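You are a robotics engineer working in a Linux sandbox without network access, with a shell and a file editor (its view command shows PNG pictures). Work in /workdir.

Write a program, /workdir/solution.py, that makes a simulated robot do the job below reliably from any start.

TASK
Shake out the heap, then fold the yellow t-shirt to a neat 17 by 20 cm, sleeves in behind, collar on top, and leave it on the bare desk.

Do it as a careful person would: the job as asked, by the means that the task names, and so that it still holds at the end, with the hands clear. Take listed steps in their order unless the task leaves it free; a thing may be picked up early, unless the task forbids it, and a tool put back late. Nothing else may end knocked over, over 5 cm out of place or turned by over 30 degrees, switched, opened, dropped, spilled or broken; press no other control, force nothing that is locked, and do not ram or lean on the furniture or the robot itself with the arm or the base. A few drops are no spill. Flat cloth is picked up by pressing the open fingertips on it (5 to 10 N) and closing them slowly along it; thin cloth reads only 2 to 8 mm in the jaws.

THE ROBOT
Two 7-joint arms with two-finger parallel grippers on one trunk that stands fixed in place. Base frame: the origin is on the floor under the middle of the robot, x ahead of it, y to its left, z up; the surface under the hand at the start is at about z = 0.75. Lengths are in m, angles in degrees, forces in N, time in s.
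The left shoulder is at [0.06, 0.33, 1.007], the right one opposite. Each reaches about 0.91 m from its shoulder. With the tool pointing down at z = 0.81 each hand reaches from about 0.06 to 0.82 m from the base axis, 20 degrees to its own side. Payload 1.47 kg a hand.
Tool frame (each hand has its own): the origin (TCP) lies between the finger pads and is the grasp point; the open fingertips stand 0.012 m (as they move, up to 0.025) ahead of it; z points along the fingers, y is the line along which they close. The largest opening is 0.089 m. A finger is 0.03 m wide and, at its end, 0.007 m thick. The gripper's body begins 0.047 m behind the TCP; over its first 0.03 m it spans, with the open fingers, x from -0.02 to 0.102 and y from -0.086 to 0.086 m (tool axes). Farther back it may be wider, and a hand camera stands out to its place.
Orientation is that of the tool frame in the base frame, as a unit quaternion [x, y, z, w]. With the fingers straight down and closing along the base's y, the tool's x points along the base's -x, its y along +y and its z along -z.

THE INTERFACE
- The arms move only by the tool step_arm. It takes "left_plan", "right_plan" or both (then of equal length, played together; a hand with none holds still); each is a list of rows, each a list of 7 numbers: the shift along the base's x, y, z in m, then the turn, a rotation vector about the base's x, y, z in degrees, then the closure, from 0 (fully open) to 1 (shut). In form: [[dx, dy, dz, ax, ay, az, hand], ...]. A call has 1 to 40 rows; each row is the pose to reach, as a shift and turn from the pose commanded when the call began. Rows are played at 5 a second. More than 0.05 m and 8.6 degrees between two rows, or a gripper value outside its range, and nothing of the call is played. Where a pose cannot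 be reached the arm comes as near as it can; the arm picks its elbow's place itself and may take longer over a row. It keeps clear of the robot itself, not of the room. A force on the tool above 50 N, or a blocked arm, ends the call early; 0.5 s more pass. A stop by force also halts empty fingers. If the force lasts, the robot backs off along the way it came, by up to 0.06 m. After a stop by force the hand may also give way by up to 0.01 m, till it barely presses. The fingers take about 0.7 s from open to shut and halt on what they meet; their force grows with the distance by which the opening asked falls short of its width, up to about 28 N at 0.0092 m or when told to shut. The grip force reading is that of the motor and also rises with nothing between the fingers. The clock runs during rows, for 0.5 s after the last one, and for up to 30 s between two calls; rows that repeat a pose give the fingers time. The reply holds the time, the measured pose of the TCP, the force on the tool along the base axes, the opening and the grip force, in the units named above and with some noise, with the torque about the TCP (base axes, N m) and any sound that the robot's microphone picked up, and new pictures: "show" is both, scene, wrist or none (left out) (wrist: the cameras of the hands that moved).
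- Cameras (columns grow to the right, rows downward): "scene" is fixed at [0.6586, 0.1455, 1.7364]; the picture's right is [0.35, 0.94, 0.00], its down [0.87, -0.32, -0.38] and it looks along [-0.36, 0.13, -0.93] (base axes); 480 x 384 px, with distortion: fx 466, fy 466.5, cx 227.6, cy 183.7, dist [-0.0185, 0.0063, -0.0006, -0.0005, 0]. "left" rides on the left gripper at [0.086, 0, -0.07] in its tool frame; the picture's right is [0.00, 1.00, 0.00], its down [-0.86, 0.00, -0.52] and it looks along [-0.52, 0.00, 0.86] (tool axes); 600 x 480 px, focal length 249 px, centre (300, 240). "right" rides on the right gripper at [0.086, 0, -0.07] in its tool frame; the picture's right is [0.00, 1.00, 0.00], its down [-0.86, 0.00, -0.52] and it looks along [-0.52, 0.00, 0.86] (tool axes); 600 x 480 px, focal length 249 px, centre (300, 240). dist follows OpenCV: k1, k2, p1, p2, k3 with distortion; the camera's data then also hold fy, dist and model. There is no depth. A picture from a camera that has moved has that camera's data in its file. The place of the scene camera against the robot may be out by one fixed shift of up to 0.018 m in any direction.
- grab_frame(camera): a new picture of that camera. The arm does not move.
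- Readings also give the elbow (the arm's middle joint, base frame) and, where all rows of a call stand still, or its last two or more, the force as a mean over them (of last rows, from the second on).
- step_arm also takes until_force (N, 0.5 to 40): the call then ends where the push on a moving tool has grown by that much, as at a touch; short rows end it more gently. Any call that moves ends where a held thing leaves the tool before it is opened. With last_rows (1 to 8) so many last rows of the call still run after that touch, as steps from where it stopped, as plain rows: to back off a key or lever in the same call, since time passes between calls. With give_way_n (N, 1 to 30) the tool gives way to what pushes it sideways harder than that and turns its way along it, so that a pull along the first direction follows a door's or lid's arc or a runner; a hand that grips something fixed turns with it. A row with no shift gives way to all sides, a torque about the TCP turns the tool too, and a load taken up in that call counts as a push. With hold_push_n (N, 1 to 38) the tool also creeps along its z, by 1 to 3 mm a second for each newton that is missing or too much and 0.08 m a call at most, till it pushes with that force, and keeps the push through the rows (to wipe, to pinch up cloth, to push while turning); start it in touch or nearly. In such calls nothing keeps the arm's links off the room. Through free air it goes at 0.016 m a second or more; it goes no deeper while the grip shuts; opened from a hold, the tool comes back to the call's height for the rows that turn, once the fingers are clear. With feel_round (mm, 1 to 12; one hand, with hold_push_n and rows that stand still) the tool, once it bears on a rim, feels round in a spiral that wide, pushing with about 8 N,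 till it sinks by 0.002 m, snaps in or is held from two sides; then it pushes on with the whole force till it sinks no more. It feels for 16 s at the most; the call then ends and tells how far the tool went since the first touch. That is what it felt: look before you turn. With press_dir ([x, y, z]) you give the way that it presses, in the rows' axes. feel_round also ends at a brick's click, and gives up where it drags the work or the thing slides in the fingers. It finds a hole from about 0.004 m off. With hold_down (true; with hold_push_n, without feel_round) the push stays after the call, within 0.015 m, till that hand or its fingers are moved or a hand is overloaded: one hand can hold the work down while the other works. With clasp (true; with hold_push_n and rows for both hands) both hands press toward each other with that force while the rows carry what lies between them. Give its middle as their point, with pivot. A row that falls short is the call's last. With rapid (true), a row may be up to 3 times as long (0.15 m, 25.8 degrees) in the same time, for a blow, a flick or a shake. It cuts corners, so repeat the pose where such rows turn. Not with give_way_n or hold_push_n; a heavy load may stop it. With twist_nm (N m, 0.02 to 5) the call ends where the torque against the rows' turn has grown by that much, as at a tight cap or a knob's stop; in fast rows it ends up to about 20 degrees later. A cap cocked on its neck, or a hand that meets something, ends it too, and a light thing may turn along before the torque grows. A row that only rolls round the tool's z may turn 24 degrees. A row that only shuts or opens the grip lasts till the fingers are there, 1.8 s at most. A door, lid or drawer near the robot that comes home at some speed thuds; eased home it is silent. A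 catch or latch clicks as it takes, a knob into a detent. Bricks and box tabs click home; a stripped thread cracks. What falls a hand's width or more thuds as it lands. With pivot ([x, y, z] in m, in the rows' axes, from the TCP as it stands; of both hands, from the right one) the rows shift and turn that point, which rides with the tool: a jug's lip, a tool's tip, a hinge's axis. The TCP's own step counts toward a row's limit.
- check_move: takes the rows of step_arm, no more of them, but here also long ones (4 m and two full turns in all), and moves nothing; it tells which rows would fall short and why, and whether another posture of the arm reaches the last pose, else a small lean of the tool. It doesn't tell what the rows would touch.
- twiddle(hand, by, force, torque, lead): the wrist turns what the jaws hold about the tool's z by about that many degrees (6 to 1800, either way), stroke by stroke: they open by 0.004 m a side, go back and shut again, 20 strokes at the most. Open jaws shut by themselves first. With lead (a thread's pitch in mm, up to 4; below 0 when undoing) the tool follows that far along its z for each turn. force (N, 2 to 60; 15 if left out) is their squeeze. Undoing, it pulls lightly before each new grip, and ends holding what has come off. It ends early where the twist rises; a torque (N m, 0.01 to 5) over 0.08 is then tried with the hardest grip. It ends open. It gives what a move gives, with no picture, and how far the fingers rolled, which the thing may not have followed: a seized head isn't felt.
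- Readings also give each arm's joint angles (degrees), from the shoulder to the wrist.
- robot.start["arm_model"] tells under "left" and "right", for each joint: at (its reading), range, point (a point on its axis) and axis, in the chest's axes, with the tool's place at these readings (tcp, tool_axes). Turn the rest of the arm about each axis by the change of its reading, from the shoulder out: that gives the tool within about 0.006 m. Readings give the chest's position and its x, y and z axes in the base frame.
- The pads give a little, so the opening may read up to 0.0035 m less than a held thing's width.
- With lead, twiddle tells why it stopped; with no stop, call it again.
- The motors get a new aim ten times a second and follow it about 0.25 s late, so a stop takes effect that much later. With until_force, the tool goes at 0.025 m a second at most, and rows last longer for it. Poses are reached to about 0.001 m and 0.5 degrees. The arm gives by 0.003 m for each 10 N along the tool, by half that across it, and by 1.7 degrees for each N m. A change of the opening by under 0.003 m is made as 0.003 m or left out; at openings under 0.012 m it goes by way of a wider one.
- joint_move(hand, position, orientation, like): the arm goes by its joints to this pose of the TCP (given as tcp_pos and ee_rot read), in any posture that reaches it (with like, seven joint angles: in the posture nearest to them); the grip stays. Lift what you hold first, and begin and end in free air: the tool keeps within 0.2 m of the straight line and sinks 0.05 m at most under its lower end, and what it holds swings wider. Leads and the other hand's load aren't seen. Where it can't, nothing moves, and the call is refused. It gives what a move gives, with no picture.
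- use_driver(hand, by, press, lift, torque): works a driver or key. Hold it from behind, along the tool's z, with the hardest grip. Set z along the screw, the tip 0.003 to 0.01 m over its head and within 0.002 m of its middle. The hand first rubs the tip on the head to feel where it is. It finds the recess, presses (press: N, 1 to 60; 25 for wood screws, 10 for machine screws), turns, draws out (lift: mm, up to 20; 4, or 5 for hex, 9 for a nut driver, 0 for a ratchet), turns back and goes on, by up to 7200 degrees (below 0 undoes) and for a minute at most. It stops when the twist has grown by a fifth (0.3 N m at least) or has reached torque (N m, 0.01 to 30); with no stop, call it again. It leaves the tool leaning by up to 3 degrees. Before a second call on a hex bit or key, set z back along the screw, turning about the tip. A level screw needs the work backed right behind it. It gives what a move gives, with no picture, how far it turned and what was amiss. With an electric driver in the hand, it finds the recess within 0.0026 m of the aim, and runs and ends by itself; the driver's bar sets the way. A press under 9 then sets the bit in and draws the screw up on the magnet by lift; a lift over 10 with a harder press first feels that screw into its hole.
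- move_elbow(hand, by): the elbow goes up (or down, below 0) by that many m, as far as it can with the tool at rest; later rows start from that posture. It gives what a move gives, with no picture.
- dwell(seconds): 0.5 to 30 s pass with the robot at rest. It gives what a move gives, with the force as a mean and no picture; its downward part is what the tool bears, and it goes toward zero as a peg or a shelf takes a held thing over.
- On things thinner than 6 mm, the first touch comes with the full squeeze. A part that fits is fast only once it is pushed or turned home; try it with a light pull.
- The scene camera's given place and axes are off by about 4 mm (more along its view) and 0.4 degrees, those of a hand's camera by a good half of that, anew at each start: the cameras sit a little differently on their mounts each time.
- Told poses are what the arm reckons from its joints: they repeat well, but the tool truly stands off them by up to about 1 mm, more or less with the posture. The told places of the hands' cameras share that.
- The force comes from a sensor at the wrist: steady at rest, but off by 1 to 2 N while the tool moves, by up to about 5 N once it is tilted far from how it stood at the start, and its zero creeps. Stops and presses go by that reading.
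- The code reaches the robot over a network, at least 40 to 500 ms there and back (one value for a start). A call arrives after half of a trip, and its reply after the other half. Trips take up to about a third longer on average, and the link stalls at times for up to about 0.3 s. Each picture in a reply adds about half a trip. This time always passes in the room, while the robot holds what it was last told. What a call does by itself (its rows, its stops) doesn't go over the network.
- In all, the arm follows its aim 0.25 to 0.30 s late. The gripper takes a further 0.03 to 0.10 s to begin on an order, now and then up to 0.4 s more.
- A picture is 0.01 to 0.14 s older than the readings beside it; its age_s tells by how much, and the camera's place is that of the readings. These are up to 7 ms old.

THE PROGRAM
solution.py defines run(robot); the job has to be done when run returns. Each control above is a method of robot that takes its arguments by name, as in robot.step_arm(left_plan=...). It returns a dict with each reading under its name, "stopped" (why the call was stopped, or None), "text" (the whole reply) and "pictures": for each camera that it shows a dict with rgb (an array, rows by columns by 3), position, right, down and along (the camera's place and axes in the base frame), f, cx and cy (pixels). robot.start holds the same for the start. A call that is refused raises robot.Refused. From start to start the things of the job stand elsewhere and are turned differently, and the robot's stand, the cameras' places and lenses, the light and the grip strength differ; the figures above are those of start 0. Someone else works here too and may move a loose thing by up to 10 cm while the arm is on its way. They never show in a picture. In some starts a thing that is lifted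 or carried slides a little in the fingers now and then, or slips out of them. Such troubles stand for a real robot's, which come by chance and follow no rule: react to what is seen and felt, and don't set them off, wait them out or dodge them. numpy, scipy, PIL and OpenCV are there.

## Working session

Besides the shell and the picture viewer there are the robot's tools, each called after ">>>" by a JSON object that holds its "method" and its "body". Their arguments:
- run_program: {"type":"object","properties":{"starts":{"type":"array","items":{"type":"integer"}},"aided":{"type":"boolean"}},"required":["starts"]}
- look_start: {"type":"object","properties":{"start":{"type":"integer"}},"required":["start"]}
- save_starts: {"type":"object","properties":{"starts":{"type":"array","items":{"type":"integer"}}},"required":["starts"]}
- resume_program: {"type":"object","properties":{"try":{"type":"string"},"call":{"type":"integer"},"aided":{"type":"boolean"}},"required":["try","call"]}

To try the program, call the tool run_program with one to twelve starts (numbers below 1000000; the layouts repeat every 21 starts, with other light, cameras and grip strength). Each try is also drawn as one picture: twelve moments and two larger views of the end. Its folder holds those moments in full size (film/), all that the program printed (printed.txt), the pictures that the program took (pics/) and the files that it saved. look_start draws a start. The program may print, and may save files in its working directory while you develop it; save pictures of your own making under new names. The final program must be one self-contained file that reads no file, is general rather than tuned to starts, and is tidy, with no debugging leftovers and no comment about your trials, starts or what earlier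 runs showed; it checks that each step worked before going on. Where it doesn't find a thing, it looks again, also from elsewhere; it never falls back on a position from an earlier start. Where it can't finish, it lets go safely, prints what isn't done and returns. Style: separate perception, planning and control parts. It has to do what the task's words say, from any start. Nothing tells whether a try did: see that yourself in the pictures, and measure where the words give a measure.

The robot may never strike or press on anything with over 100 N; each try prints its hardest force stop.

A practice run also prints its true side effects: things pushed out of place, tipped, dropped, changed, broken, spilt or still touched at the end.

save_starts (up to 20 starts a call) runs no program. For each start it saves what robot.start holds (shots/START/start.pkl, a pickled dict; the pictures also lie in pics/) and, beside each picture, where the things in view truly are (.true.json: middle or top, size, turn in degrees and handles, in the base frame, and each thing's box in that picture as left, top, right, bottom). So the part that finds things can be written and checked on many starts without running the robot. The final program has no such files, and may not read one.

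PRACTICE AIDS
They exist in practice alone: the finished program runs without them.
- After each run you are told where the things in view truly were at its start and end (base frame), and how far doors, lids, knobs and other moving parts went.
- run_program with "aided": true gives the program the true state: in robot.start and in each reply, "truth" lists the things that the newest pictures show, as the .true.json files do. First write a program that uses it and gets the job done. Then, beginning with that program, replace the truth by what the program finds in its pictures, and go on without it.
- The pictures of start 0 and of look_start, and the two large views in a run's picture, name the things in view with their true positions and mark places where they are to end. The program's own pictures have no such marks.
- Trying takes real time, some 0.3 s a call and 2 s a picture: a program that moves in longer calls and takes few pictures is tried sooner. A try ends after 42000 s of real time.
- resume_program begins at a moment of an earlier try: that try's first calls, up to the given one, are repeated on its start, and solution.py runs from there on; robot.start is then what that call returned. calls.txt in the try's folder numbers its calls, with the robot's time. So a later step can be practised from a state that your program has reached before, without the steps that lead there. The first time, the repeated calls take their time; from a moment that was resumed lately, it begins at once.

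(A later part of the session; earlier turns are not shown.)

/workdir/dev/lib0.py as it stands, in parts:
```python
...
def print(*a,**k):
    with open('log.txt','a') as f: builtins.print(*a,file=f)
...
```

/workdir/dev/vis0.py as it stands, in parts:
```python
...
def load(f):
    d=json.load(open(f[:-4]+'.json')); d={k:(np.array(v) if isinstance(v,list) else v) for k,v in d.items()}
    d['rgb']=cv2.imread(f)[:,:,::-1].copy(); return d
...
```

View /workdir/dev/m1.png

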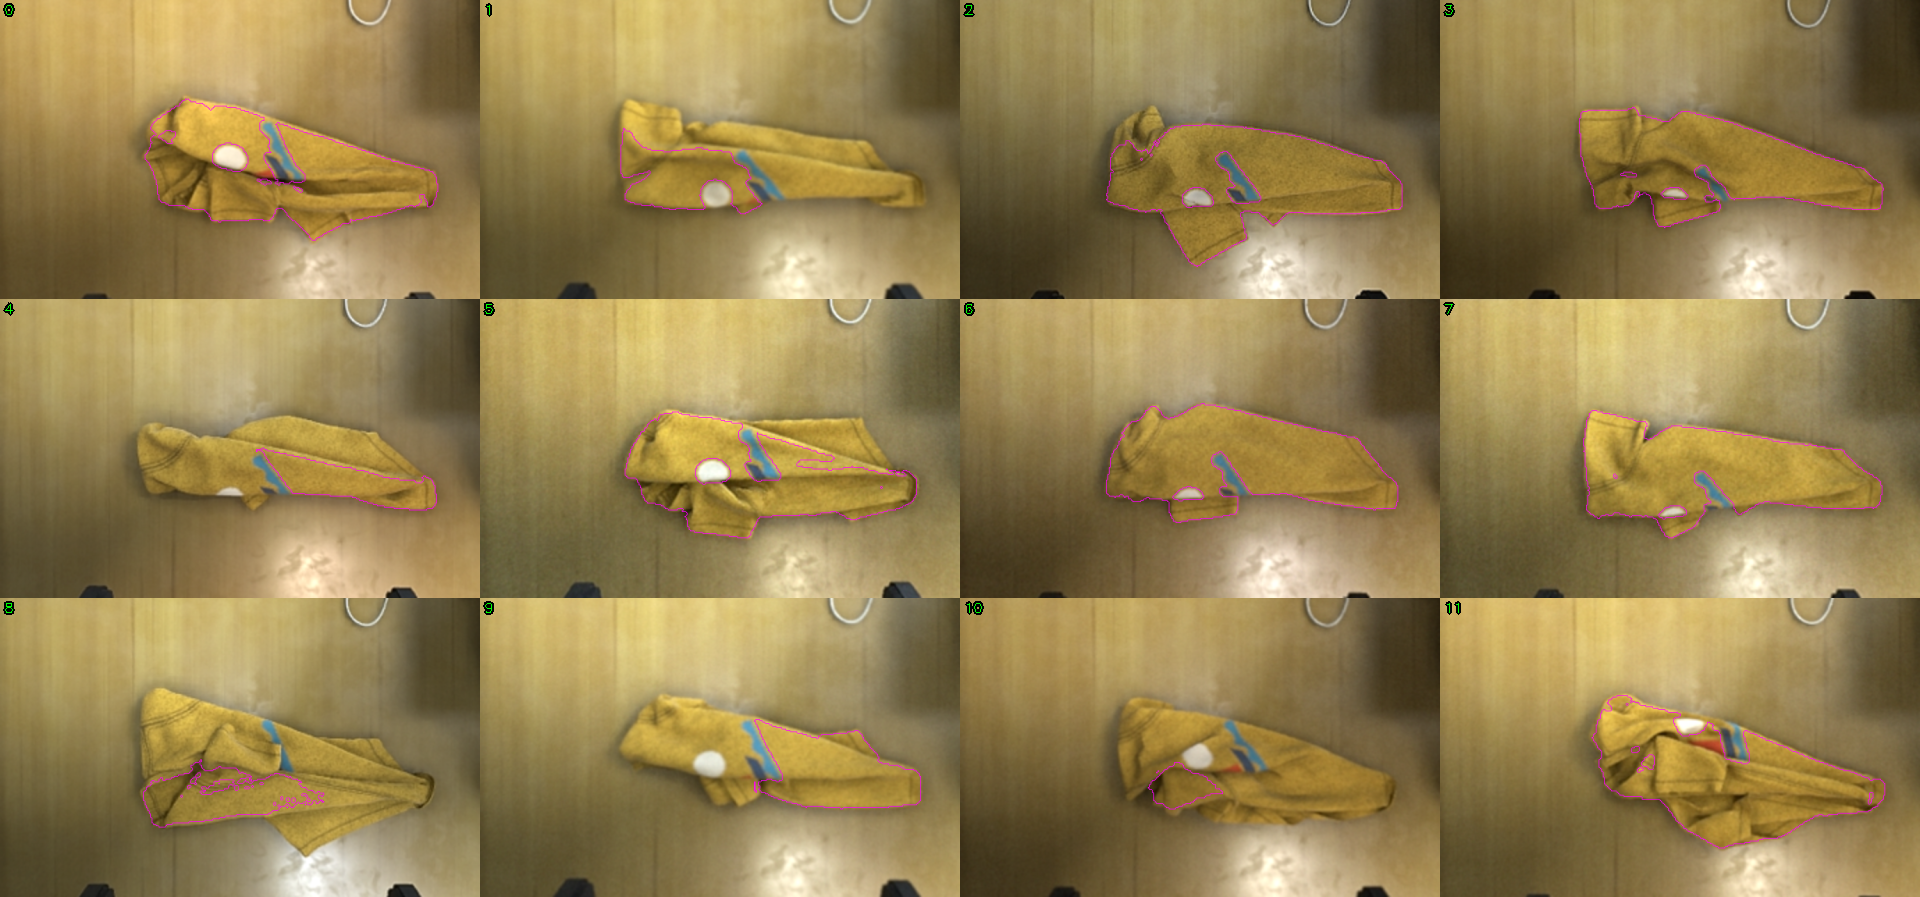

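```bash
cd /workdir; ls; ls runs; cat dev/lib0.py
```

```text
dev
pics
runs
shots
solution.py
start0
002_start20
003_start1
004_start1
004_start15
004_start16
004_start18
005_start106
005_start127
005_start22
005_start43
005_start64
005_start85
006_start22
007_start22
008_start211
008_start232
008_start253
008_start274
008_start295
008_start316
008_start337
008_start358
008_start379
008_start400
008_start421
008_start442
import time, pickle, os, builtins
def print(*a,**k):
    with open('log.txt','a') as f: builtins.print(*a,file=f)
import numpy as np, cv2
from scipy.spatial.transform import Rotation as Rot, Slerp
HANDS=('left','right')
DOWN=Rot.from_quat([1,0,0,0])
def ori(yaw=0.,tilt=0.):
    """fingers down, leaning outward by tilt (about closing axis), turned by yaw about base z"""
    return Rot.from_euler('z',yaw,degrees=True)*Rot.from_euler('y',-tilt,degrees=True)*DOWN
class Ctl:
    def __init__(s,robot):
        s.r=robot; s.last=robot.start; s.t0=time.time(); s.n=0
        s.grip={h:(1.0 if s.last[h+'_gripper_width']<0.015 else round(1-s.last[h+'_gripper_width']/0.089,2)) for h in HANDS}
        s.grip={h:max(0,v) for h,v in s.grip.items()}
    def pos(s,h): return np.array(s.last[h+'_tcp_pos'])
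    def rot(s,h): return Rot.from_quat(s.last[h+'_ee_rot'])
    def log(s,tag,r):
        t=[x for x in r.get('truth',{}).get('things',[]) if 'shirt' in x['name']] if isinstance(r.get('truth'),dict) else [x for x in (r.get('truth') or []) if 'shirt' in x['name']]
        print(f"[{time.time()-s.t0:6.1f}] {tag} t={r['time_s']} stop={(r['stopped'] or '')[:70]}",*[f"{h[0]}:{r[h+'_tcp_pos']} F{r[h+'_wrist_force']} w{r[h+'_gripper_width']} g{r[h+'_grip_force']}" for h in HANDS],flush=True)
        if t: print('     ',{k:v for k,v in t[0].items() if k not in('name','box','corners')},flush=True)
    def step(s,tag='',**k):
        r=s.r.step_arm(**k); s.last=r; s.log(tag,r)
        ex=[l for l in r['text'].split('\n') if not l.startswith(('left_','right_','chest','time_s','left joints','right joints'))]
        if ex: print('   TEXT',ex)
        return r
    def path(s,wps,speed=0.04,turn=8.0,tag='move',hold=0,**k):
        """wps: list of dict hand->(pos,rot or None,grip or None), optional 'n'"""
        hands=[h for h in HANDS if any(h in w for w in wps)]
        cur={h:(s.pos(h),s.rot(h),s.grip[h]) for h in hands}
        seq={h:[] for h in hands}
        for w in wps:
            nx={}
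            for h in hands:
                t=list(w.get(h,(None,)))+[None,None]
                nx[h]=(cur[h][0] if t[0] is None else np.array(t[0],float),cur[h][1] if t[1] is None else t[1],cur[h][2] if t[2] is None else t[2])
            n=w.get('n') or max(1,*[int(np.ceil(max(np.linalg.norm(nx[h][0]-cur[h][0])/speed,np.degrees((nx[h][1]*cur[h][1].inv()).magnitude())/turn))) for h in hands])
            for h in hands:
                rv=(nx[h][1]*cur[h][1].inv()).as_rotvec()
                for i in range(1,n+1):
                    a=i/n; seq[h].append((cur[h][0]+a*(nx[h][0]-cur[h][0]),Rot.from_rotvec(a*rv)*cur[h][1],cur[h][2]+a*(nx[h][2]-cur[h][2])))
            cur=nx
        for h in hands: seq[h]+= [seq[h][-1]]*hold
        N=len(seq[hands[0]]); show=k.pop('show',None)
        for a in range(0,N,40):
            plans={}
            for h in hands:
                p0,r0=s.pos(h),s.rot(h)
                plans[h+'_plan']=[[*map(float,p-p0),*map(float,(r*r0.inv()).as_rotvec(degrees=True)),float(np.clip(g,0,1))] for p,r,g in seq[h][a:a+40]]
                s.grip[h]=seq[h][a:a+40][-1][2]
            kk=dict(k)
            if show and a+40>=N: kk['show']=show
            r=s.step(tag,**plans,**kk)
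            if r['stopped']: break
        return r
    def go(s,left=None,right=None,n=None,**k):
        w={}
        if left is not None: w['left']=left
        if right is not None: w['right']=right
        if n: w['n']=n
        return s.path([w],**k)
    def snap(s,cam):
        r=s.r.grab_frame(camera=cam); 
        return r['pictures'][cam]
def ext(w): return np.sqrt(0.055**2-(0.035465-(0.089-w)/2)**2)-0.042039+0.012
def shirt(r): return [x for x in r['truth'] if 'shirt' in x['name']][0]
def startno():
    return int(os.getcwd().split('start')[-1].split('_')[0])
def pinch(c,targets,w=0.05,push=7,rows=6,z0=0.75):
    """targets: hand->(xy,rot) fingertip spot"""
    g=1-w/0.089
    def tcp(h,dz): 
        xy,R=targets[h]; return np.array([xy[0],xy[1],z0+dz])-R.apply([0,0,ext(w)])
    c.path([{h:(tcp(h,0.09),targets[h][1],g) for h in targets},{h:(tcp(h,0.012),targets[h][1],g) for h in targets}],tag='above')
    c.path([{h:(tcp(h,-0.003),targets[h][1],g) for h in targets}|{'n':2}],tag='touch',until_force=4)
    pl={h+'_plan':[[0,0,0,0,0,0,g+(1-g)*(i+1)/rows] for i in range(rows)] for h in targets}
    r=c.step('close',hold_push_n=push,**pl)
    for h in targets: c.grip[h]=1.0
    return r

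from kin import Kin
def home(c,poses):
    for h,(p,R) in poses.items():
        k=Kin(c.r.start,h); q,e=k.ik(np.array(p),R.as_matrix(),np.radians([0,0,0,100,0,80,0]))
        r=c.r.joint_move(hand=h,position=list(map(float,p)),orientation=list(map(float,R.as_quat())),like=list(map(float,np.degrees(q))))
        c.last=r; c.log('home',r); print(np.degrees(q).round(),r[h+'_joint angles'])
def tip(p,R,w=0.0): return np.array(p,float)-R.apply([0,0,ext(w)])
def arc(c,moves,height,n=10,zend=0.765,**k):
    """moves: hand->(xy_from,xy_to,R_from,R_to,height factor)"""
    wps=[]
    for a in np.linspace(0,np.pi,n+1)[1:]:
        w={'n':1}; s=(1-np.cos(a))/2
        for h,(p,q,R0,R1,f) in moves.items():
            xy=np.array(p)*(1-s)+np.array(q)*s
            R=Rot.from_rotvec((R1*R0.inv()).as_rotvec()*a/np.pi)*R0
            w[h]=(tip([*xy,0.753+(zend-0.753)*a/np.pi+height*f*np.sin(a)],R),R)
        wps.append(w)
    return c.path(wps,tag='arc',**k)
def release(c,hands,g=0.6,up=0.08):
    c.path([{h:(c.pos(h)+[0,0,0.002],None,g) for h in hands}|{'n':2},{h:(c.pos(h)+[0,0,up],None,g) for h in hands}|{'n':3}],tag='release')

def pinch2(c,targets,w=0.04,push=7,rows=4,mode='hold'):
    g=1-w/0.089
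    def tcp(h,dz):
        xy,R=targets[h]; z=R.apply([0,0,1.]); x=R.apply([1.,0,0])
        return np.array([xy[0],xy[1],0.752+dz])-z*ext(w)+x*0.01*np.sign(np.round(x[2],2))*min(1,abs(x[2])/0.2)
    c.path([{h:(tcp(h,0.07),targets[h][1],g) for h in targets},{h:(tcp(h,0.012),targets[h][1],g) for h in targets}],tag='above')
    c.path([{h:(tcp(h,-0.004),targets[h][1],g) for h in targets}|{'n':2}],tag='touch',until_force=3)
    gs=[g+(0.84-g)*(i+1)/(rows-1) for i in range(rows-1)]+[1.0]
    if mode=='hold':
        r=c.step('close',hold_push_n=push,**{h+'_plan':[[0,0,0,0,0,0,x] for x in gs] for h in targets})
    else:
        r=c.step('close',**{h+'_plan':[[0,0,-0.0018,0,0,0,g]]+[[0.0002*(i%2),0,-0.0018+ext(0.089*(1-x))-ext(w),0,0,0,x] for i,x in enumerate(gs+[1.0])] for h in targets})
    for h in targets: c.grip[h]=1.0
    return r
def tp(c,h): return c.pos(h)+c.rot(h).apply([0,0,0.024])
```

```bash
cd /workdir; cat dev/kin.py; cat dev/vis0.py; cat dev/seg.py; cat dev/t_seg.py; cat dev/mont.py; cat solution.py
```

```text
import numpy as np
from scipy.spatial.transform import Rotation as Rot
def rodr(a,t):
    K=np.array([[0,-a[2],a[1]],[a[2],0,-a[0]],[-a[1],a[0],0]]); return np.eye(3)+np.sin(t)*K+(1-np.cos(t))*K@K
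class Kin:
    def __init__(s,start,h):
        m=start['arm_model'][h]; o=np.array(start['chest position'])
        s.at=np.radians(m['at']); s.lim=np.radians(m['range']); s.pt=np.array(m['point'])+o
        s.ax=np.array(m['axis']); s.ax/=np.linalg.norm(s.ax,axis=1)[:,None]
        s.tcp=np.array(m['tcp'])+o; s.R0=Rot.from_matrix(np.array(m['tool_axes']).T).as_matrix()
    def fk(s,q):
        R=np.eye(3); t=np.zeros(3); P=[];A=[]
        for i in range(7):
            P.append(R@s.pt[i]+t); A.append(R@s.ax[i])
            Ri=rodr(s.ax[i],q[i]-s.at[i]); t=R@(s.pt[i]-Ri@s.pt[i])+t; R=R@Ri
        return R@s.tcp+t,R@s.R0,np.array(P),np.array(A)
    def ik(s,p,R,q0,iters=60):
        q=np.array(q0,float)
        for _ in range(iters):
            t,Rt,P,A=s.fk(q)
            e=np.r_[p-t,0.3*Rot.from_matrix(R@Rt.T).as_rotvec()]
            J=np.vstack([np.cross(A,t-P).T,0.3*A.T])
            Ji=J.T@np.linalg.inv(J@J.T+1e-4*np.eye(6))
            dq=Ji@e+(np.eye(7)-Ji@J)@np.array([0,0,-0.3*q[2],0,0,0,0])
            q=np.clip(q+dq*min(1,0.4/(np.abs(dq).max()+1e-9)),s.lim[:,0],s.lim[:,1])
        return q,np.linalg.norm(e)
if __name__=='__main__':
    import pickle,sys
    sys.path.insert(0,'dev'); from lib0 import ori
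    np.set_printoptions(precision=3,suppress=True)
    for n in (0,1,3,15,16):
        st=pickle.load(open(f'shots/{n}/start.pkl','rb'))
        for h in ('left','right'):
            k=Kin(st,h); t,R,P,A=k.fk(np.zeros(7))
            print(n,h,st[h+'_joint angles'])
            if n==0: print(t,R,P,A,sep='\n')
            for sg in (1,):
                q,e=k.ik(np.array([0.45,0.25 if h=='left' else -0.15,1.0]),ori(180).as_matrix(),np.radians([0,0,0,100,0,80,0]))
                print('   ',np.degrees(q),e)
import cv2,json,numpy as np
def load(f):
    d=json.load(open(f[:-4]+'.json')); d={k:(np.array(v) if isinstance(v,list) else v) for k,v in d.items()}
    d['rgb']=cv2.imread(f)[:,:,::-1].copy(); return d
def project(p,P):
    d=P-p['position']; z=d@p['along']; x=d@p['right']/z; y=d@p['down']/z
    if 'dist' in p:
        k1,k2,p1,p2,k3=p['dist']; r=x*x+y*y; s=1+r*(k1+r*(k2+r*k3))
        x,y=x*s+2*p1*x*y+p2*(r+2*x*x),y*s+p1*(r+2*y*y)+2*p2*x*y
    return p['cx']+p['f']*x,p['cy']+p.get('fy',p['f'])*y,z
def ortho(p,xr,yr,res=0.001,z=0.752,grid=True,gain=True):
    """x up, y left"""
    xs=np.arange(xr[1],xr[0],-res); ys=np.arange(yr[1],yr[0],-res)
    P=np.stack([*np.meshgrid(xs,ys,indexing='ij'),np.full((len(xs),len(ys)),z)],-1)
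    u,v,_=project(p,P)
    im=cv2.remap(p['rgb'][:,:,::-1].copy(),u.astype(np.float32),v.astype(np.float32),cv2.INTER_CUBIC)
    if gain: im=np.clip(im*(235/np.percentile(im,99.5)),0,255).astype(np.uint8)
    if grid:
        for x in np.arange(np.ceil(xr[0]*20)/20,xr[1],0.05):
            for y in np.arange(np.ceil(yr[0]*20)/20,yr[1],0.05):
                cv2.circle(im,(int(round((yr[1]-y)/res)),int(round((xr[1]-x)/res))),1,(255,0,0),-1)
            cv2.putText(im,f'{x:.2f}',(0,int((xr[1]-x)/res)+4),0,0.35,(255,255,255),1)
        for y in np.arange(np.ceil(yr[0]*10)/10,yr[1],0.1): cv2.putText(im,f'{y:.1f}',(int((yr[1]-y)/res)-10,im.shape[0]-4),0,0.35,(255,255,255),1)
    return im
import cv2,numpy as np
from scipy import ndimage as ndi
def yellowness(rgb,blur=1.0):
    im=cv2.GaussianBlur(rgb.astype(np.float32),(0,0),blur)+2
    return np.log(np.sqrt(im[...,0]*im[...,1])/im[...,2]),np.log(im[...,0]/im[...,1]),im[...,1]
def disc(r): return cv2.getStructuringElement(cv2.MORPH_ELLIPSE,(2*r+1,2*r+1))
def shirt_mask(rgb,valid):
    s,rg,g=yellowness(rgb)
    s=np.where(valid,s,0).astype(np.float32)
    core=cv2.erode(cv2.GaussianBlur(s,(0,0),1.5),disc(7))
    seed=np.unravel_index(core.argmax(),core.shape); level=core[seed]
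    lab,_=ndi.label(cv2.morphologyEx((s>level-0.06).astype(np.uint8),cv2.MORPH_OPEN,disc(2)))
    m=lab==lab[seed]
    level=np.median(s[m])
    d=ndi.distance_transform_edt(~m)
    ring=(d>4)&(d<25)&valid
    desk=np.median(s[ring])
    lab,_=ndi.label(cv2.morphologyEx((s>level-0.3*(level-desk)).astype(np.uint8),cv2.MORPH_OPEN,disc(1)))
    m=lab==lab[seed]
    bg=(~(cv2.dilate(m.astype(np.uint8),disc(3))>0))&valid
    w=bg.astype(np.float32); loc=cv2.GaussianBlur(np.maximum(s,desk-0.2)*w,(0,0),6)/(cv2.GaussianBlur(w,(0,0),6)+1e-6)
    m2=m|((s>(level+loc)/2)&~bg&valid)
    return m2,s,rg,g,level,desk
import sys,glob; sys.path.insert(0,'dev')
from vis0 import *; from seg import *; from mont import mont
ims=[];lab=[]
for s in [211, 232, 253, 274, 295, 316, 337, 358, 379, 400, 421, 442]:
    d=f'runs/008_start{s}'
    fs=[f for f in sorted(glob.glob(d+'/pics/*left.png')) if abs(json.load(open(f[:-4]+'.json'))['position'][1]-0.15)<0.01]
    im=ortho(load(fs[0]),(0.30,0.73),(-0.17,0.52),0.002,grid=False,gain=False)
    m,sm,rg,g,level,desk=shirt_mask(im[:,:,::-1],np.ones(im.shape[:2],bool))
    print(s,level,desk,np.median(rg[m]),sm[~(cv2.dilate(m.astype(np.uint8),disc(5))>0)].max())
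    v=np.clip(im*(235/np.percentile(im,99.5)),0,255).astype(np.uint8); v=cv2.resize(v,None,fx=2,fy=2)
    cs,_=cv2.findContours(cv2.resize(m.astype(np.uint8),None,fx=2,fy=2,interpolation=0),cv2.RETR_LIST,cv2.CHAIN_APPROX_NONE)
    cv2.drawContours(v,cs,-1,(255,0,255),1); ims.append(v)
mont(ims,'dev/m1.png',4,480)
import sys,cv2,numpy as np
def mont(files,out,cols=4,w=480,labels=None):
    ims=[]
    for i,f in enumerate(files):
        im=cv2.imread(f) if isinstance(f,str) else f
        im=cv2.resize(im,(w,int(im.shape[0]*w/im.shape[1])),interpolation=cv2.INTER_AREA if w<im.shape[1] else cv2.INTER_CUBIC)
        t=labels[i] if labels else (f[-28:] if isinstance(f,str) else str(i))
        cv2.putText(im,t,(4,14),0,0.45,(0,0,0),3);cv2.putText(im,t,(4,14),0,0.45,(0,255,0),1)
        ims.append(im)
    h=max(i.shape[0] for i in ims)
    ims=[cv2.copyMakeBorder(i,0,h-i.shape[0],0,0,cv2.BORDER_CONSTANT) for i in ims]
    while len(ims)%cols: ims.append(np.zeros_like(ims[0]))
    cv2.imwrite(out,np.vstack([np.hstack(ims[i:i+cols]) for i in range(0,len(ims),cols)]))
if __name__=='__main__':
    mont(sys.argv[4:],sys.argv[1],int(sys.argv[2]),int(sys.argv[3]))
import sys,os
sys.path.insert(0,'/workdir/dev')
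from lib0 import *
def U(v): v=np.array(v,float)[:2]; return v/np.linalg.norm(v)
def run(robot):
    c=Ctl(robot); n=startno()//21-10
    mode='hold' if n%2==0 else 'plain'; tilt=(10,25,40)[n%3]; fast=(n//2)%2; two=(n//4)%2
    print('VAR',n,mode,tilt,fast,two)
    home(c,{'left':([0.45,0.28,1.05],ori(0,15)),'right':([0.40,-0.2,1.1],ori(0,15))})
    def look(both=False):
        w={'left':([0.44,0.15,1.12],ori(0,20),0)}
        if both: w['right']=([0.38,-0.22,1.08],ori(20,20),0)
        r=c.path([w],show='wrist'); t=shirt(r); return np.array(t['own_corners'])[:,:2],np.array(t['neck'][:2]),np.array(t['centre'][:2])
    pinch2(c,{'left':((0.375,0.36),ori(-100))},mode=mode)
    p=c.pos('left')
    c.path([{'left':(p+[0,-0.03,0.12],)},{'left':([0.46,0.33,1.3],ori(0,55))}])
    c.step('shake',left_plan=[[0,0,z,0,0,0,1] for z in (-0.12,0,-0.12,0)],rapid=True)
    c.path([{'left':([0.48,0.36,1.19],ori(0,40))},{'left':([0.48,0.05,0.90],ori(0,10))},{'left':([0.46,-0.10,0.79],ori(0,0))}],speed=0.12 if fast else 0.045,turn=20 if fast else 8,**({'rapid':True} if fast else {}))
    release(c,['left'])
    oc,nk,cen=look()
    A,B=oc[:2]; e=U(B-A); m=np.array([e[1],-e[0]]); m*=np.sign(m@(cen-A))
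    pinch2(c,{'left':(B-0.012*e+0.012*m,ori(-10,tilt)),'right':(A+0.012*e+0.004*m,ori(20,tilt))},mode=mode)
    def pair(x,z,t,d,y=0.12): return {'left':(tip([x,y+d/2,z],ori(0,t)),ori(0,t)),'right':(tip([x,y-d/2,z],ori(0,t)),ori(0,t))}
    def lay(d,toward):
        c.path([{h:(c.pos(h)+[0,0,0.1],) for h in HANDS},pair(0.50,1.24,50,d)])
        pl=[[x,0,z,0,0,0,1] for x,z in ((0.05,-0.10),(0,0),(0.05,-0.10),(0,0),(0,0),(0,0))]
        c.step('shake',left_plan=pl,right_plan=pl,rapid=True,show='wrist')
        if toward:
            if fast: c.path([pair(0.72,1.17,50,d)|{'n':2},pair(0.62,0.98,45,d)|{'n':2},pair(0.33,0.78,30,d)|{'n':3},pair(0.315,0.762,30,d)|{'n':1}],rapid=True)
            else: c.path([pair(0.72,1.17,50,d),pair(0.70,1.07,45,d),pair(0.36,0.79,30,d),pair(0.315,0.762,30,d)])
        else:
            if fast: c.path([pair(0.24,1.15,20,d)|{'n':3},pair(0.36,0.95,30,d)|{'n':2},pair(0.62,0.78,30,d)|{'n':3},pair(0.645,0.762,30,d)|{'n':1}],rapid=True)
            else: c.path([pair(0.27,1.15,20,d),pair(0.27,1.03,20,d),pair(0.58,0.79,30,d),pair(0.645,0.762,30,d)])
        release(c,HANDS)
        return look(True)
    def frame(oc,nk):
        o=(oc[0]+oc[1])/2; a=U(nk-o); l=np.array([-a[1],a[0]]); return o,a,l,(oc[1]-oc[0])@l>0
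    oc,nk,cen=lay(0.225,True)
    o,a,l,down=frame(oc,nk); print('facedown',down)
    pinch2(c,{'left':(nk-0.045*a+0.085*l,ori(-10,25)),'right':(nk-0.045*a-0.085*l,ori(20,25))},mode=mode)
    oc,nk,cen=lay(0.165,not down)
    for side in (-1,1):
        o,a,l,down=frame(oc,nk) if side<0 else (o,a,l,down)
        s=side*np.sign(l[1]); T=oc[2] if (oc[2]-o)@l*s>0 else oc[3]; H=oc[0] if (oc[0]-o)@l*s>0 else oc[1]
        P=T-0.028*a-0.03*s*l; Q=H+0.02*a-0.012*s*l
        mir=lambda p: p-2*((p-o)@l-s*0.08)*l
        far,near=(P,Q) if a[0]>0 else (Q,P)
        hf,hn=('left','right') if side<0 else ('right','left')
        hg=lambda p: 0.6*abs((p-o)@l-s*0.08)
        if two:
            R={'left':ori(-20,tilt),'right':ori(25,tilt)}
            pinch2(c,{hf:(far,R[hf]),hn:(near,R[hn])},mode=mode,w=0.035)
            arc(c,{hf:(far,mir(far),R[hf],R[hf],hg(far)),hn:(near,mir(near),R[hn],R[hn],hg(near))},1,n=10,zend=0.767)
            release(c,HANDS); oc,nk,cen=look(True)
        else:
            for p in (P,Q):
                R=ori(-10,tilt)
                pinch2(c,{'left':(p,R)},mode=mode,w=0.035)
                arc(c,{'left':(p,mir(p),R,R,hg(p))},1,n=8,zend=0.767)
                release(c,['left']); oc,nk,cen=look()
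    L=(nk-o)@a
    if two:
        R={'left':ori(-15,25),'right':ori(15,25)}; sg=np.sign(l[1])
        P={'left':nk-0.035*a+0.06*l*sg,'right':nk-0.035*a-0.06*l*sg}
    else: R={'left':ori(-10,25)}; P={'left':nk-0.025*a}
    pinch2(c,{h:(P[h],R[h]) for h in P},mode=mode,w=0.035)
    arc(c,{h:(P[h],P[h]-a*(2*((P[h]-o)@a-L/2)-0.01),R[h],R[h],1) for h in P},0.11,n=14,zend=0.772)
    release(c,list(P)); look(True)
```

View /workdir/start0/pics/000_scene.png

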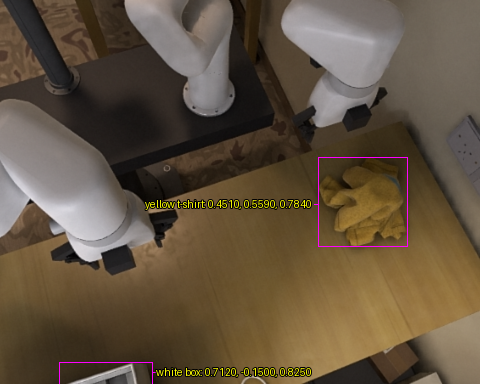

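```bash
cd /workdir; ls runs/008_start211 runs/008_start211/pics runs/008_start211/film; ls runs/006_start22 runs/006_start22/pics; cat runs/006_start22/calls.txt; cat shots/1/pics/*scene*.true.json | head -c 3000
```

```text
runs/008_start211:
calls.txt
film
film.png
log.txt
pics
printed.txt
solution.py

runs/008_start211/film:
00_0s.png
01_14s.png
02_28s.png
03_48s.png
04_60s.png
05_71s.png
06_85s.png
07_99s.png
08_113s.png
09_141s.png
10_159s.png
11_184s.png

runs/008_start211/pics:
000_left.json
000_left.png
000_right.json
000_right.png
000_scene.json
000_scene.png
015_left.json
015_left.png
022_left.json
022_left.png
022_right.json
022_right.png
027_left.json
027_left.png
027_right.json
027_right.png
035_left.json
035_left.png
035_right.json
035_right.png
040_left.json
040_left.png
040_right.json
040_right.png
048_left.json
048_left.png
056_left.json
056_left.png
064_left.json
064_left.png
072_left.json
072_left.png
079_left.json
079_left.png
079_right.json
079_right.png
runs/006_start22:
calls.txt
film
film.png
log.txt
pics
printed.txt
solution.py

runs/006_start22/pics:
018_left.json
018_left.png
018_scene.json
018_scene.png
025_left.json
025_left.png
025_right.json
025_right.png
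025_scene.json
025_scene.png
026_left.json
026_left.png
026_right.json
026_right.png
026_scene.json
026_scene.png
027_left.json
027_left.png
027_right.json
027_right.png
027_scene.json
027_scene.png
029_left.json
029_left.png
029_right.json
029_right.png
029_scene.json
029_scene.png
1 4.2 s joint_move
2 8.6 s joint_move
3 8.8 s grab_frame
4 9.3 s grab_frame
5 13.2 s step_arm
6 14.8 s step_arm
7 18.0 s step_arm
8 22.4 s step_arm
9 24.8 s step_arm
10 25.4 s grab_frame
11 31.1 s step_arm
12 32.5 s step_arm
13 35.9 s step_arm
14 38.8 s step_arm
15 40.7 s step_arm
16 42.3 s step_arm
17 50.5 s step_arm
18 54.2 s step_arm
19 56.6 s step_arm
20 63.0 s step_arm
21 64.8 s step_arm
22 68.4 s step_arm
{"time_s": 0.0, "things": [{"name": "bare desk", "top": [0.515, -0.106, 0.75], "size": [1.26, 0.426], "yaw": -90.0}, {"name": "yellow t-shirt", "centre": [0.47, 0.403, 0.784], "corners": [[0.57, 0.438, 0.753], [0.448, 0.521, 0.758], [0.378, 0.35, 0.759], [0.523, 0.314, 0.765]], "top_z": 0.866, "own_corners": [[0.37, 0.383, 0.753], [0.462, 0.369, 0.751], [0.53, 0.324, 0.754], [0.448, 0.502, 0.751]], "lies_open": 0.23, "neck": [0.569, 0.433, 0.761], "box": [253, 57, 324, 123]}, {"name": "white box", "centre": [0.712, -0.35, 0.825], "size": [0.314, 0.234, 0.15], "yaw": -93.0, "tilt": 0, "foot_top_z": [0.75, 0.9], "box": [327, 310, 468, 389]}, {"name": "thick USB cable", "centre": [0.82, -0.134, 0.759], "corners": [[0.94, -0.246, 0.78], [0.738, 0.018, 0.752], [0.693, -0.01, 0.752], [0.87, -0.308, 0.753]], "top_z": 0.789, "box": [367, 231, 483, 367]}]}
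```

View /workdir/runs/008_start211/film.png

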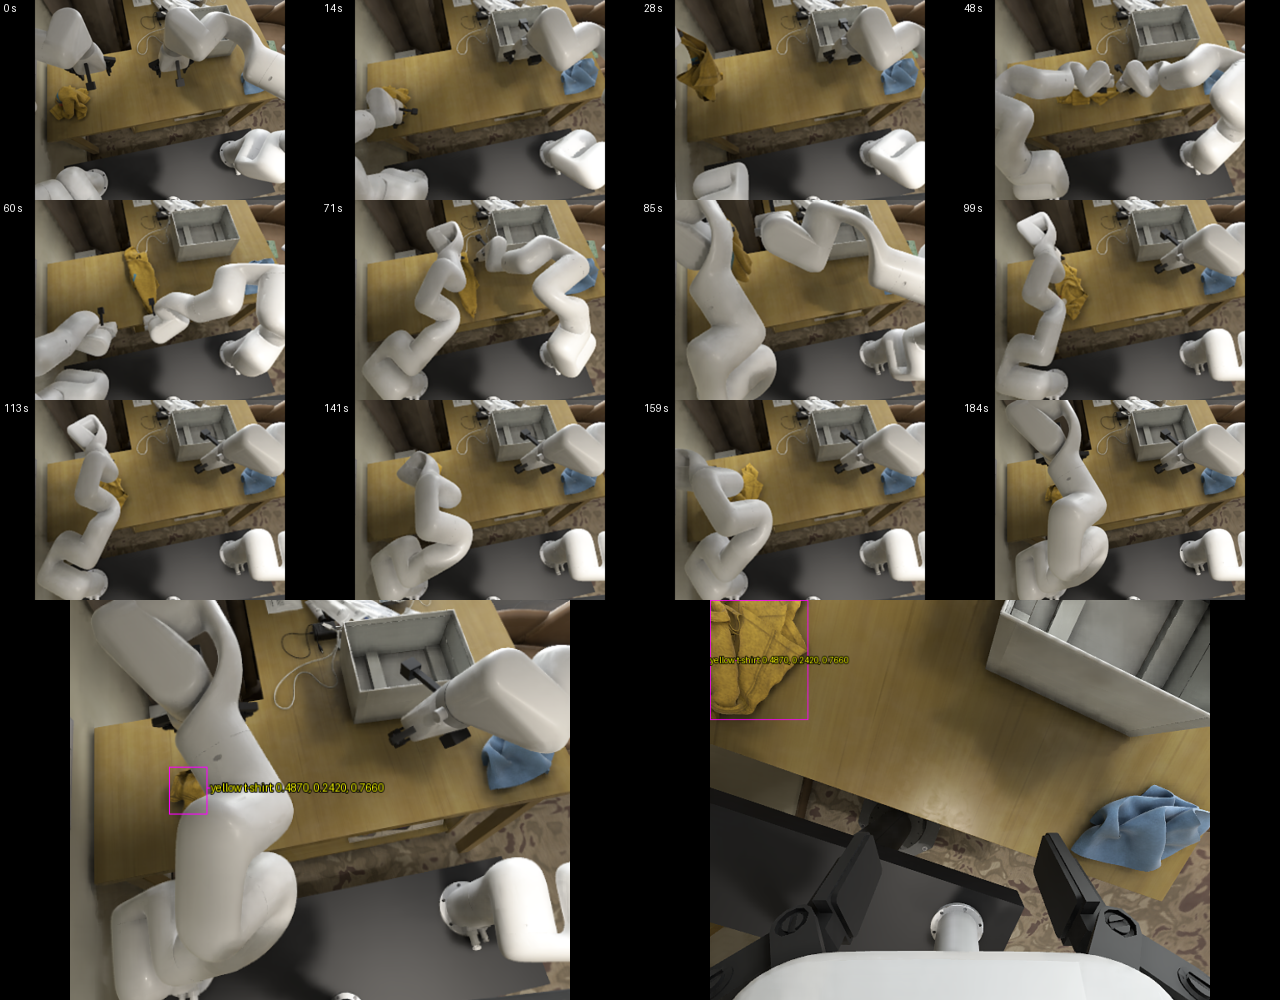

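View /workdir/runs/006_start22/film.png

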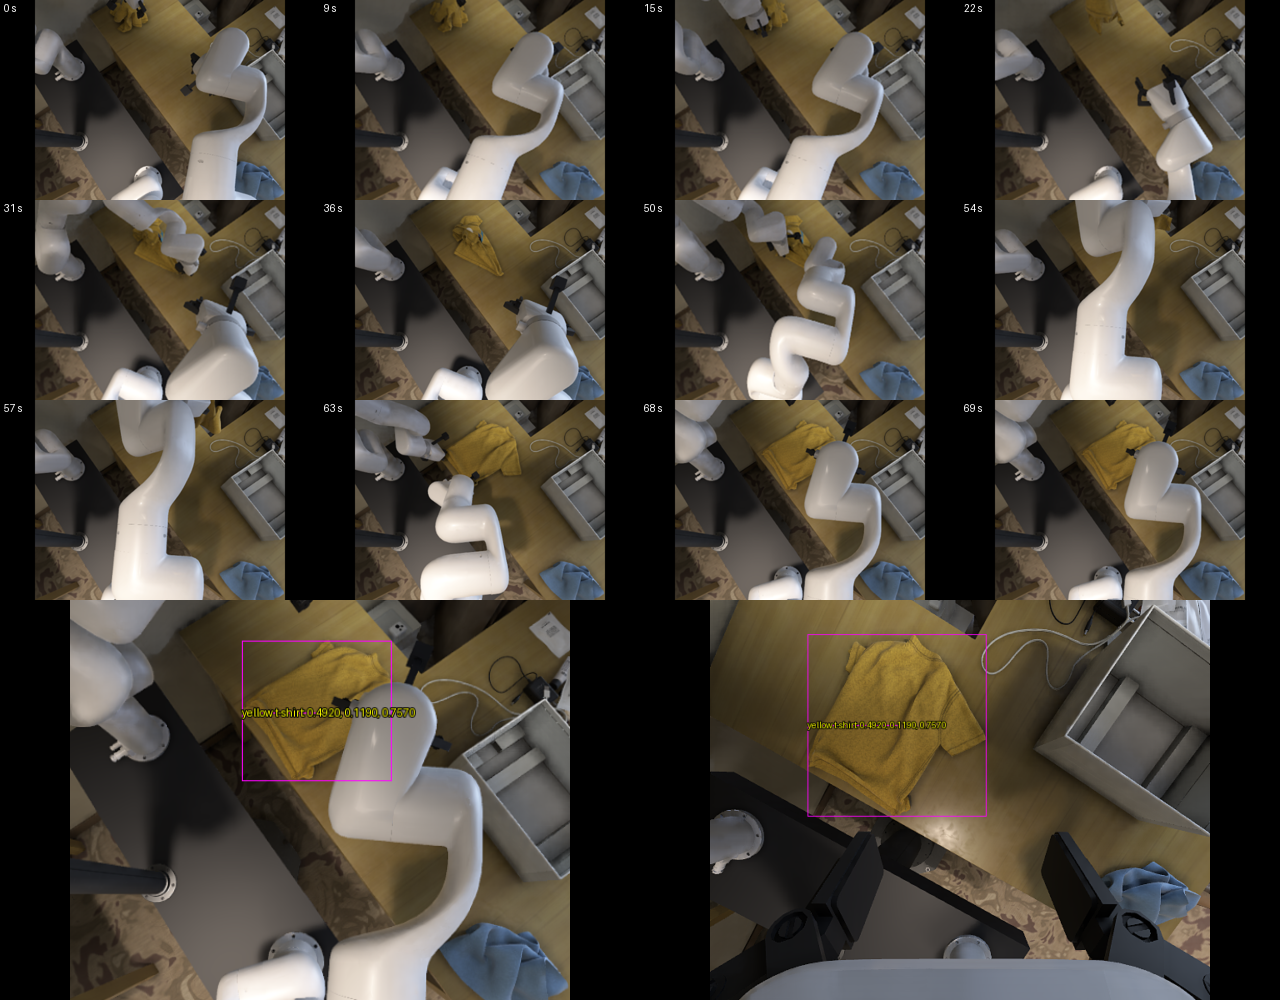

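```bash
cd /workdir; for s in 211 253 295 337; do echo == $s; grep VAR runs/008_start$s/log.txt; grep -E '^\[' runs/008_start$s/log.txt | awk '{for(i=1;i<=NF;i++) if($i ~ /^t=/){t=substr($i,3); tag=$(i-1)}; if(tag=="close"){ printf "%.1f ", t-p; for(i=1;i<=NF;i++) if($i ~ /^[wg][0-9]/) printf "%s ", $i; print ""}; p=t}'; done; grep -A2 -m3 close runs/008_start211/log.txt | cut -c1-400; python3 - <<'E'
import pickle
st=pickle.load(open('/workdir/shots/1/start.pkl','rb'))
print(st.keys()); print(st['arm_model']['left']['range']); print(st['arm_model']['right']['range'])
E
```

```text
== 211
VAR 0 hold 10 0 0
7.3 w0.0035 g4.1 w0.0888 g0.0 
5.3 w0.0029 g22.7 w0.004 g23.2 
7.9 w0.0056 g4.8 w0.0 g18.5 
2.7 w0.0 g18.7 w0.0883 g0.0 
7.3 w0.0072 g6.8 w0.0883 g0.0 
7.3 w0.0067 g3.2 w0.0883 g0.0 
2.5 w0.0016 g22.5 w0.0883 g0.2 
7.7 w0.0061 g2.4 w0.0883 g0.0 
== 253
VAR 2 hold 40 1 0
3.0 w0.0021 g28.0 w0.0889 g0.1 
7.5 w0.0 g22.7 w0.0031 g4.1 
2.4 w0.0 g22.8 w0.0 g22.6 
7.6 w0.0057 g5.8 w0.0889 g0.1 
3.4 w0.0075 g15.8 w0.0889 g0.0 
3.5 w0.0039 g27.7 w0.0889 g0.1 
== 295
VAR 4 hold 25 0 1
11.4 w0.0033 g6.2 w0.0889 g0.0 
7.6 w0.0053 g3.5 w0.0029 g27.8 
7.2 w0.002 g28.0 w0.0024 g27.5 
== 337
VAR 6 hold 10 1 1
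7.3 w0.004 g4.2 w0.0888 g0.0 
11.7 w0.0043 g3.7 w0.0036 g27.9 
7.3 w0.0048 g6.0 w0.0 g23.1 
5.0 w0.0137 g1.6 w0.0144 g0.1 
[ 139.7] close t=21.4 stop= l:[0.3771, 0.3599, 0.7782] F[0.7, 0.8, 7.3] w0.0035 g4.1 r:[0.4001, -0.2001, 1.1003] F[-0.2, 0.0, 0.3] w0.0888 g0.0
      {'centre': [0.468, 0.403, 0.783], 'top_z': 0.863, 'own_corners': [[0.375, 0.383, 0.754], [0.462, 0.369, 0.752], [0.53, 0.324, 0.754], [0.448, 0.502, 0.751]], 'lies_open': 0.23, 'neck': [0.569, 0.433, 0.761]}
[ 207.9] move t=25.9 stop= l:[0.4584, 0.3306, 1.2971] F[0.0, 0.2, -0.5] w0.0019 g22.6 r:[0.4002, -0.2001, 1.1003] F[-0.1, -0.2, 0.2] w0.0888 g0.1
--
[ 446.8] close t=48.1 stop= l:[0.4743, 0.0189, 0.7825] F[-0.2, -1.3, 7.5] w0.0029 g22.7 r:[0.4462, -0.0791, 0.7773] F[-2.0, 3.4, 7.8] w0.004 g23.2
      {'centre': [0.488, 0.124, 0.763], 'top_z': 0.801, 'own_corners': [[0.438, -0.08, 0.759], [0.455, 0.018, 0.751], [0.527, 0.188, 0.751], [0.426, 0.203, 0.76]], 'lies_open': 0.41, 'neck': [0.469, 0.281, 0.752]}
[ 504.0] move t=51.2 stop=stopped in row 11 (left hand): the held thing left the tool; the comma l:[0.4776, 0.1595, 1.1188] F[0.1, 0.2, -0.1] w0.0 g18.7 r:[0.4683, -0.0272, 1.1166] F[-0.6, 0.0, 0.1] w0.0035 g22.5
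--
[ 896.6] close t=78.6 stop= l:[0.6509, 0.0558, 0.7829] F[-1.3, 0.0, 6.9] w0.0056 g4.8 r:[0.6366, -0.1094, 0.7783] F[-2.4, 0.5, 7.0] w0.0 g18.5
      {'centre': [0.552, 0.028, 0.762], 'top_z': 0.786, 'own_corners': [[0.313, 0.01, 0.756], [0.499, -0.018, 0.751], [0.73, 0.039, 0.774], [0.546, 0.033, 0.751]], 'lies_open': 0.35, 'neck': [0.691, -0.021, 0.757]}
[ 962.4] move t=82.4 stop= l:[0.4824, 0.2042, 1.2509] F[0.3, 0.9, -0.8] w0.0048 g3.3 r:[0.4818, 0.0355, 1.2519] F[-0.4, -0.1, -0.3] w0.0 g18.9
dict_keys(['stopped', 'text', 'time_s', 'left_tcp_pos', 'left_ee_rot', 'left_wrist_force', 'left_torque', 'left_gripper_width', 'left_grip_force', 'left_joint angles', 'left_elbow', 'right_tcp_pos', 'right_ee_rot', 'right_wrist_force', 'right_torque', 'right_gripper_width', 'right_grip_force', 'right_joint angles', 'right_elbow', 'chest position', 'chest axes', 'pictures', 'arm_model'])
[[-175.0, 175.0], [-116.0, 118.0], [-175.0, 175.0], [-3.0, 181.0], [-175.0, 175.0], [-95.0, 178.0], [-175.0, 175.0]]
[[-175.0, 175.0], [-116.0, 118.0], [-175.0, 175.0], [-3.0, 181.0], [-175.0, 175.0], [-95.0, 178.0], [-175.0, 175.0]]
```

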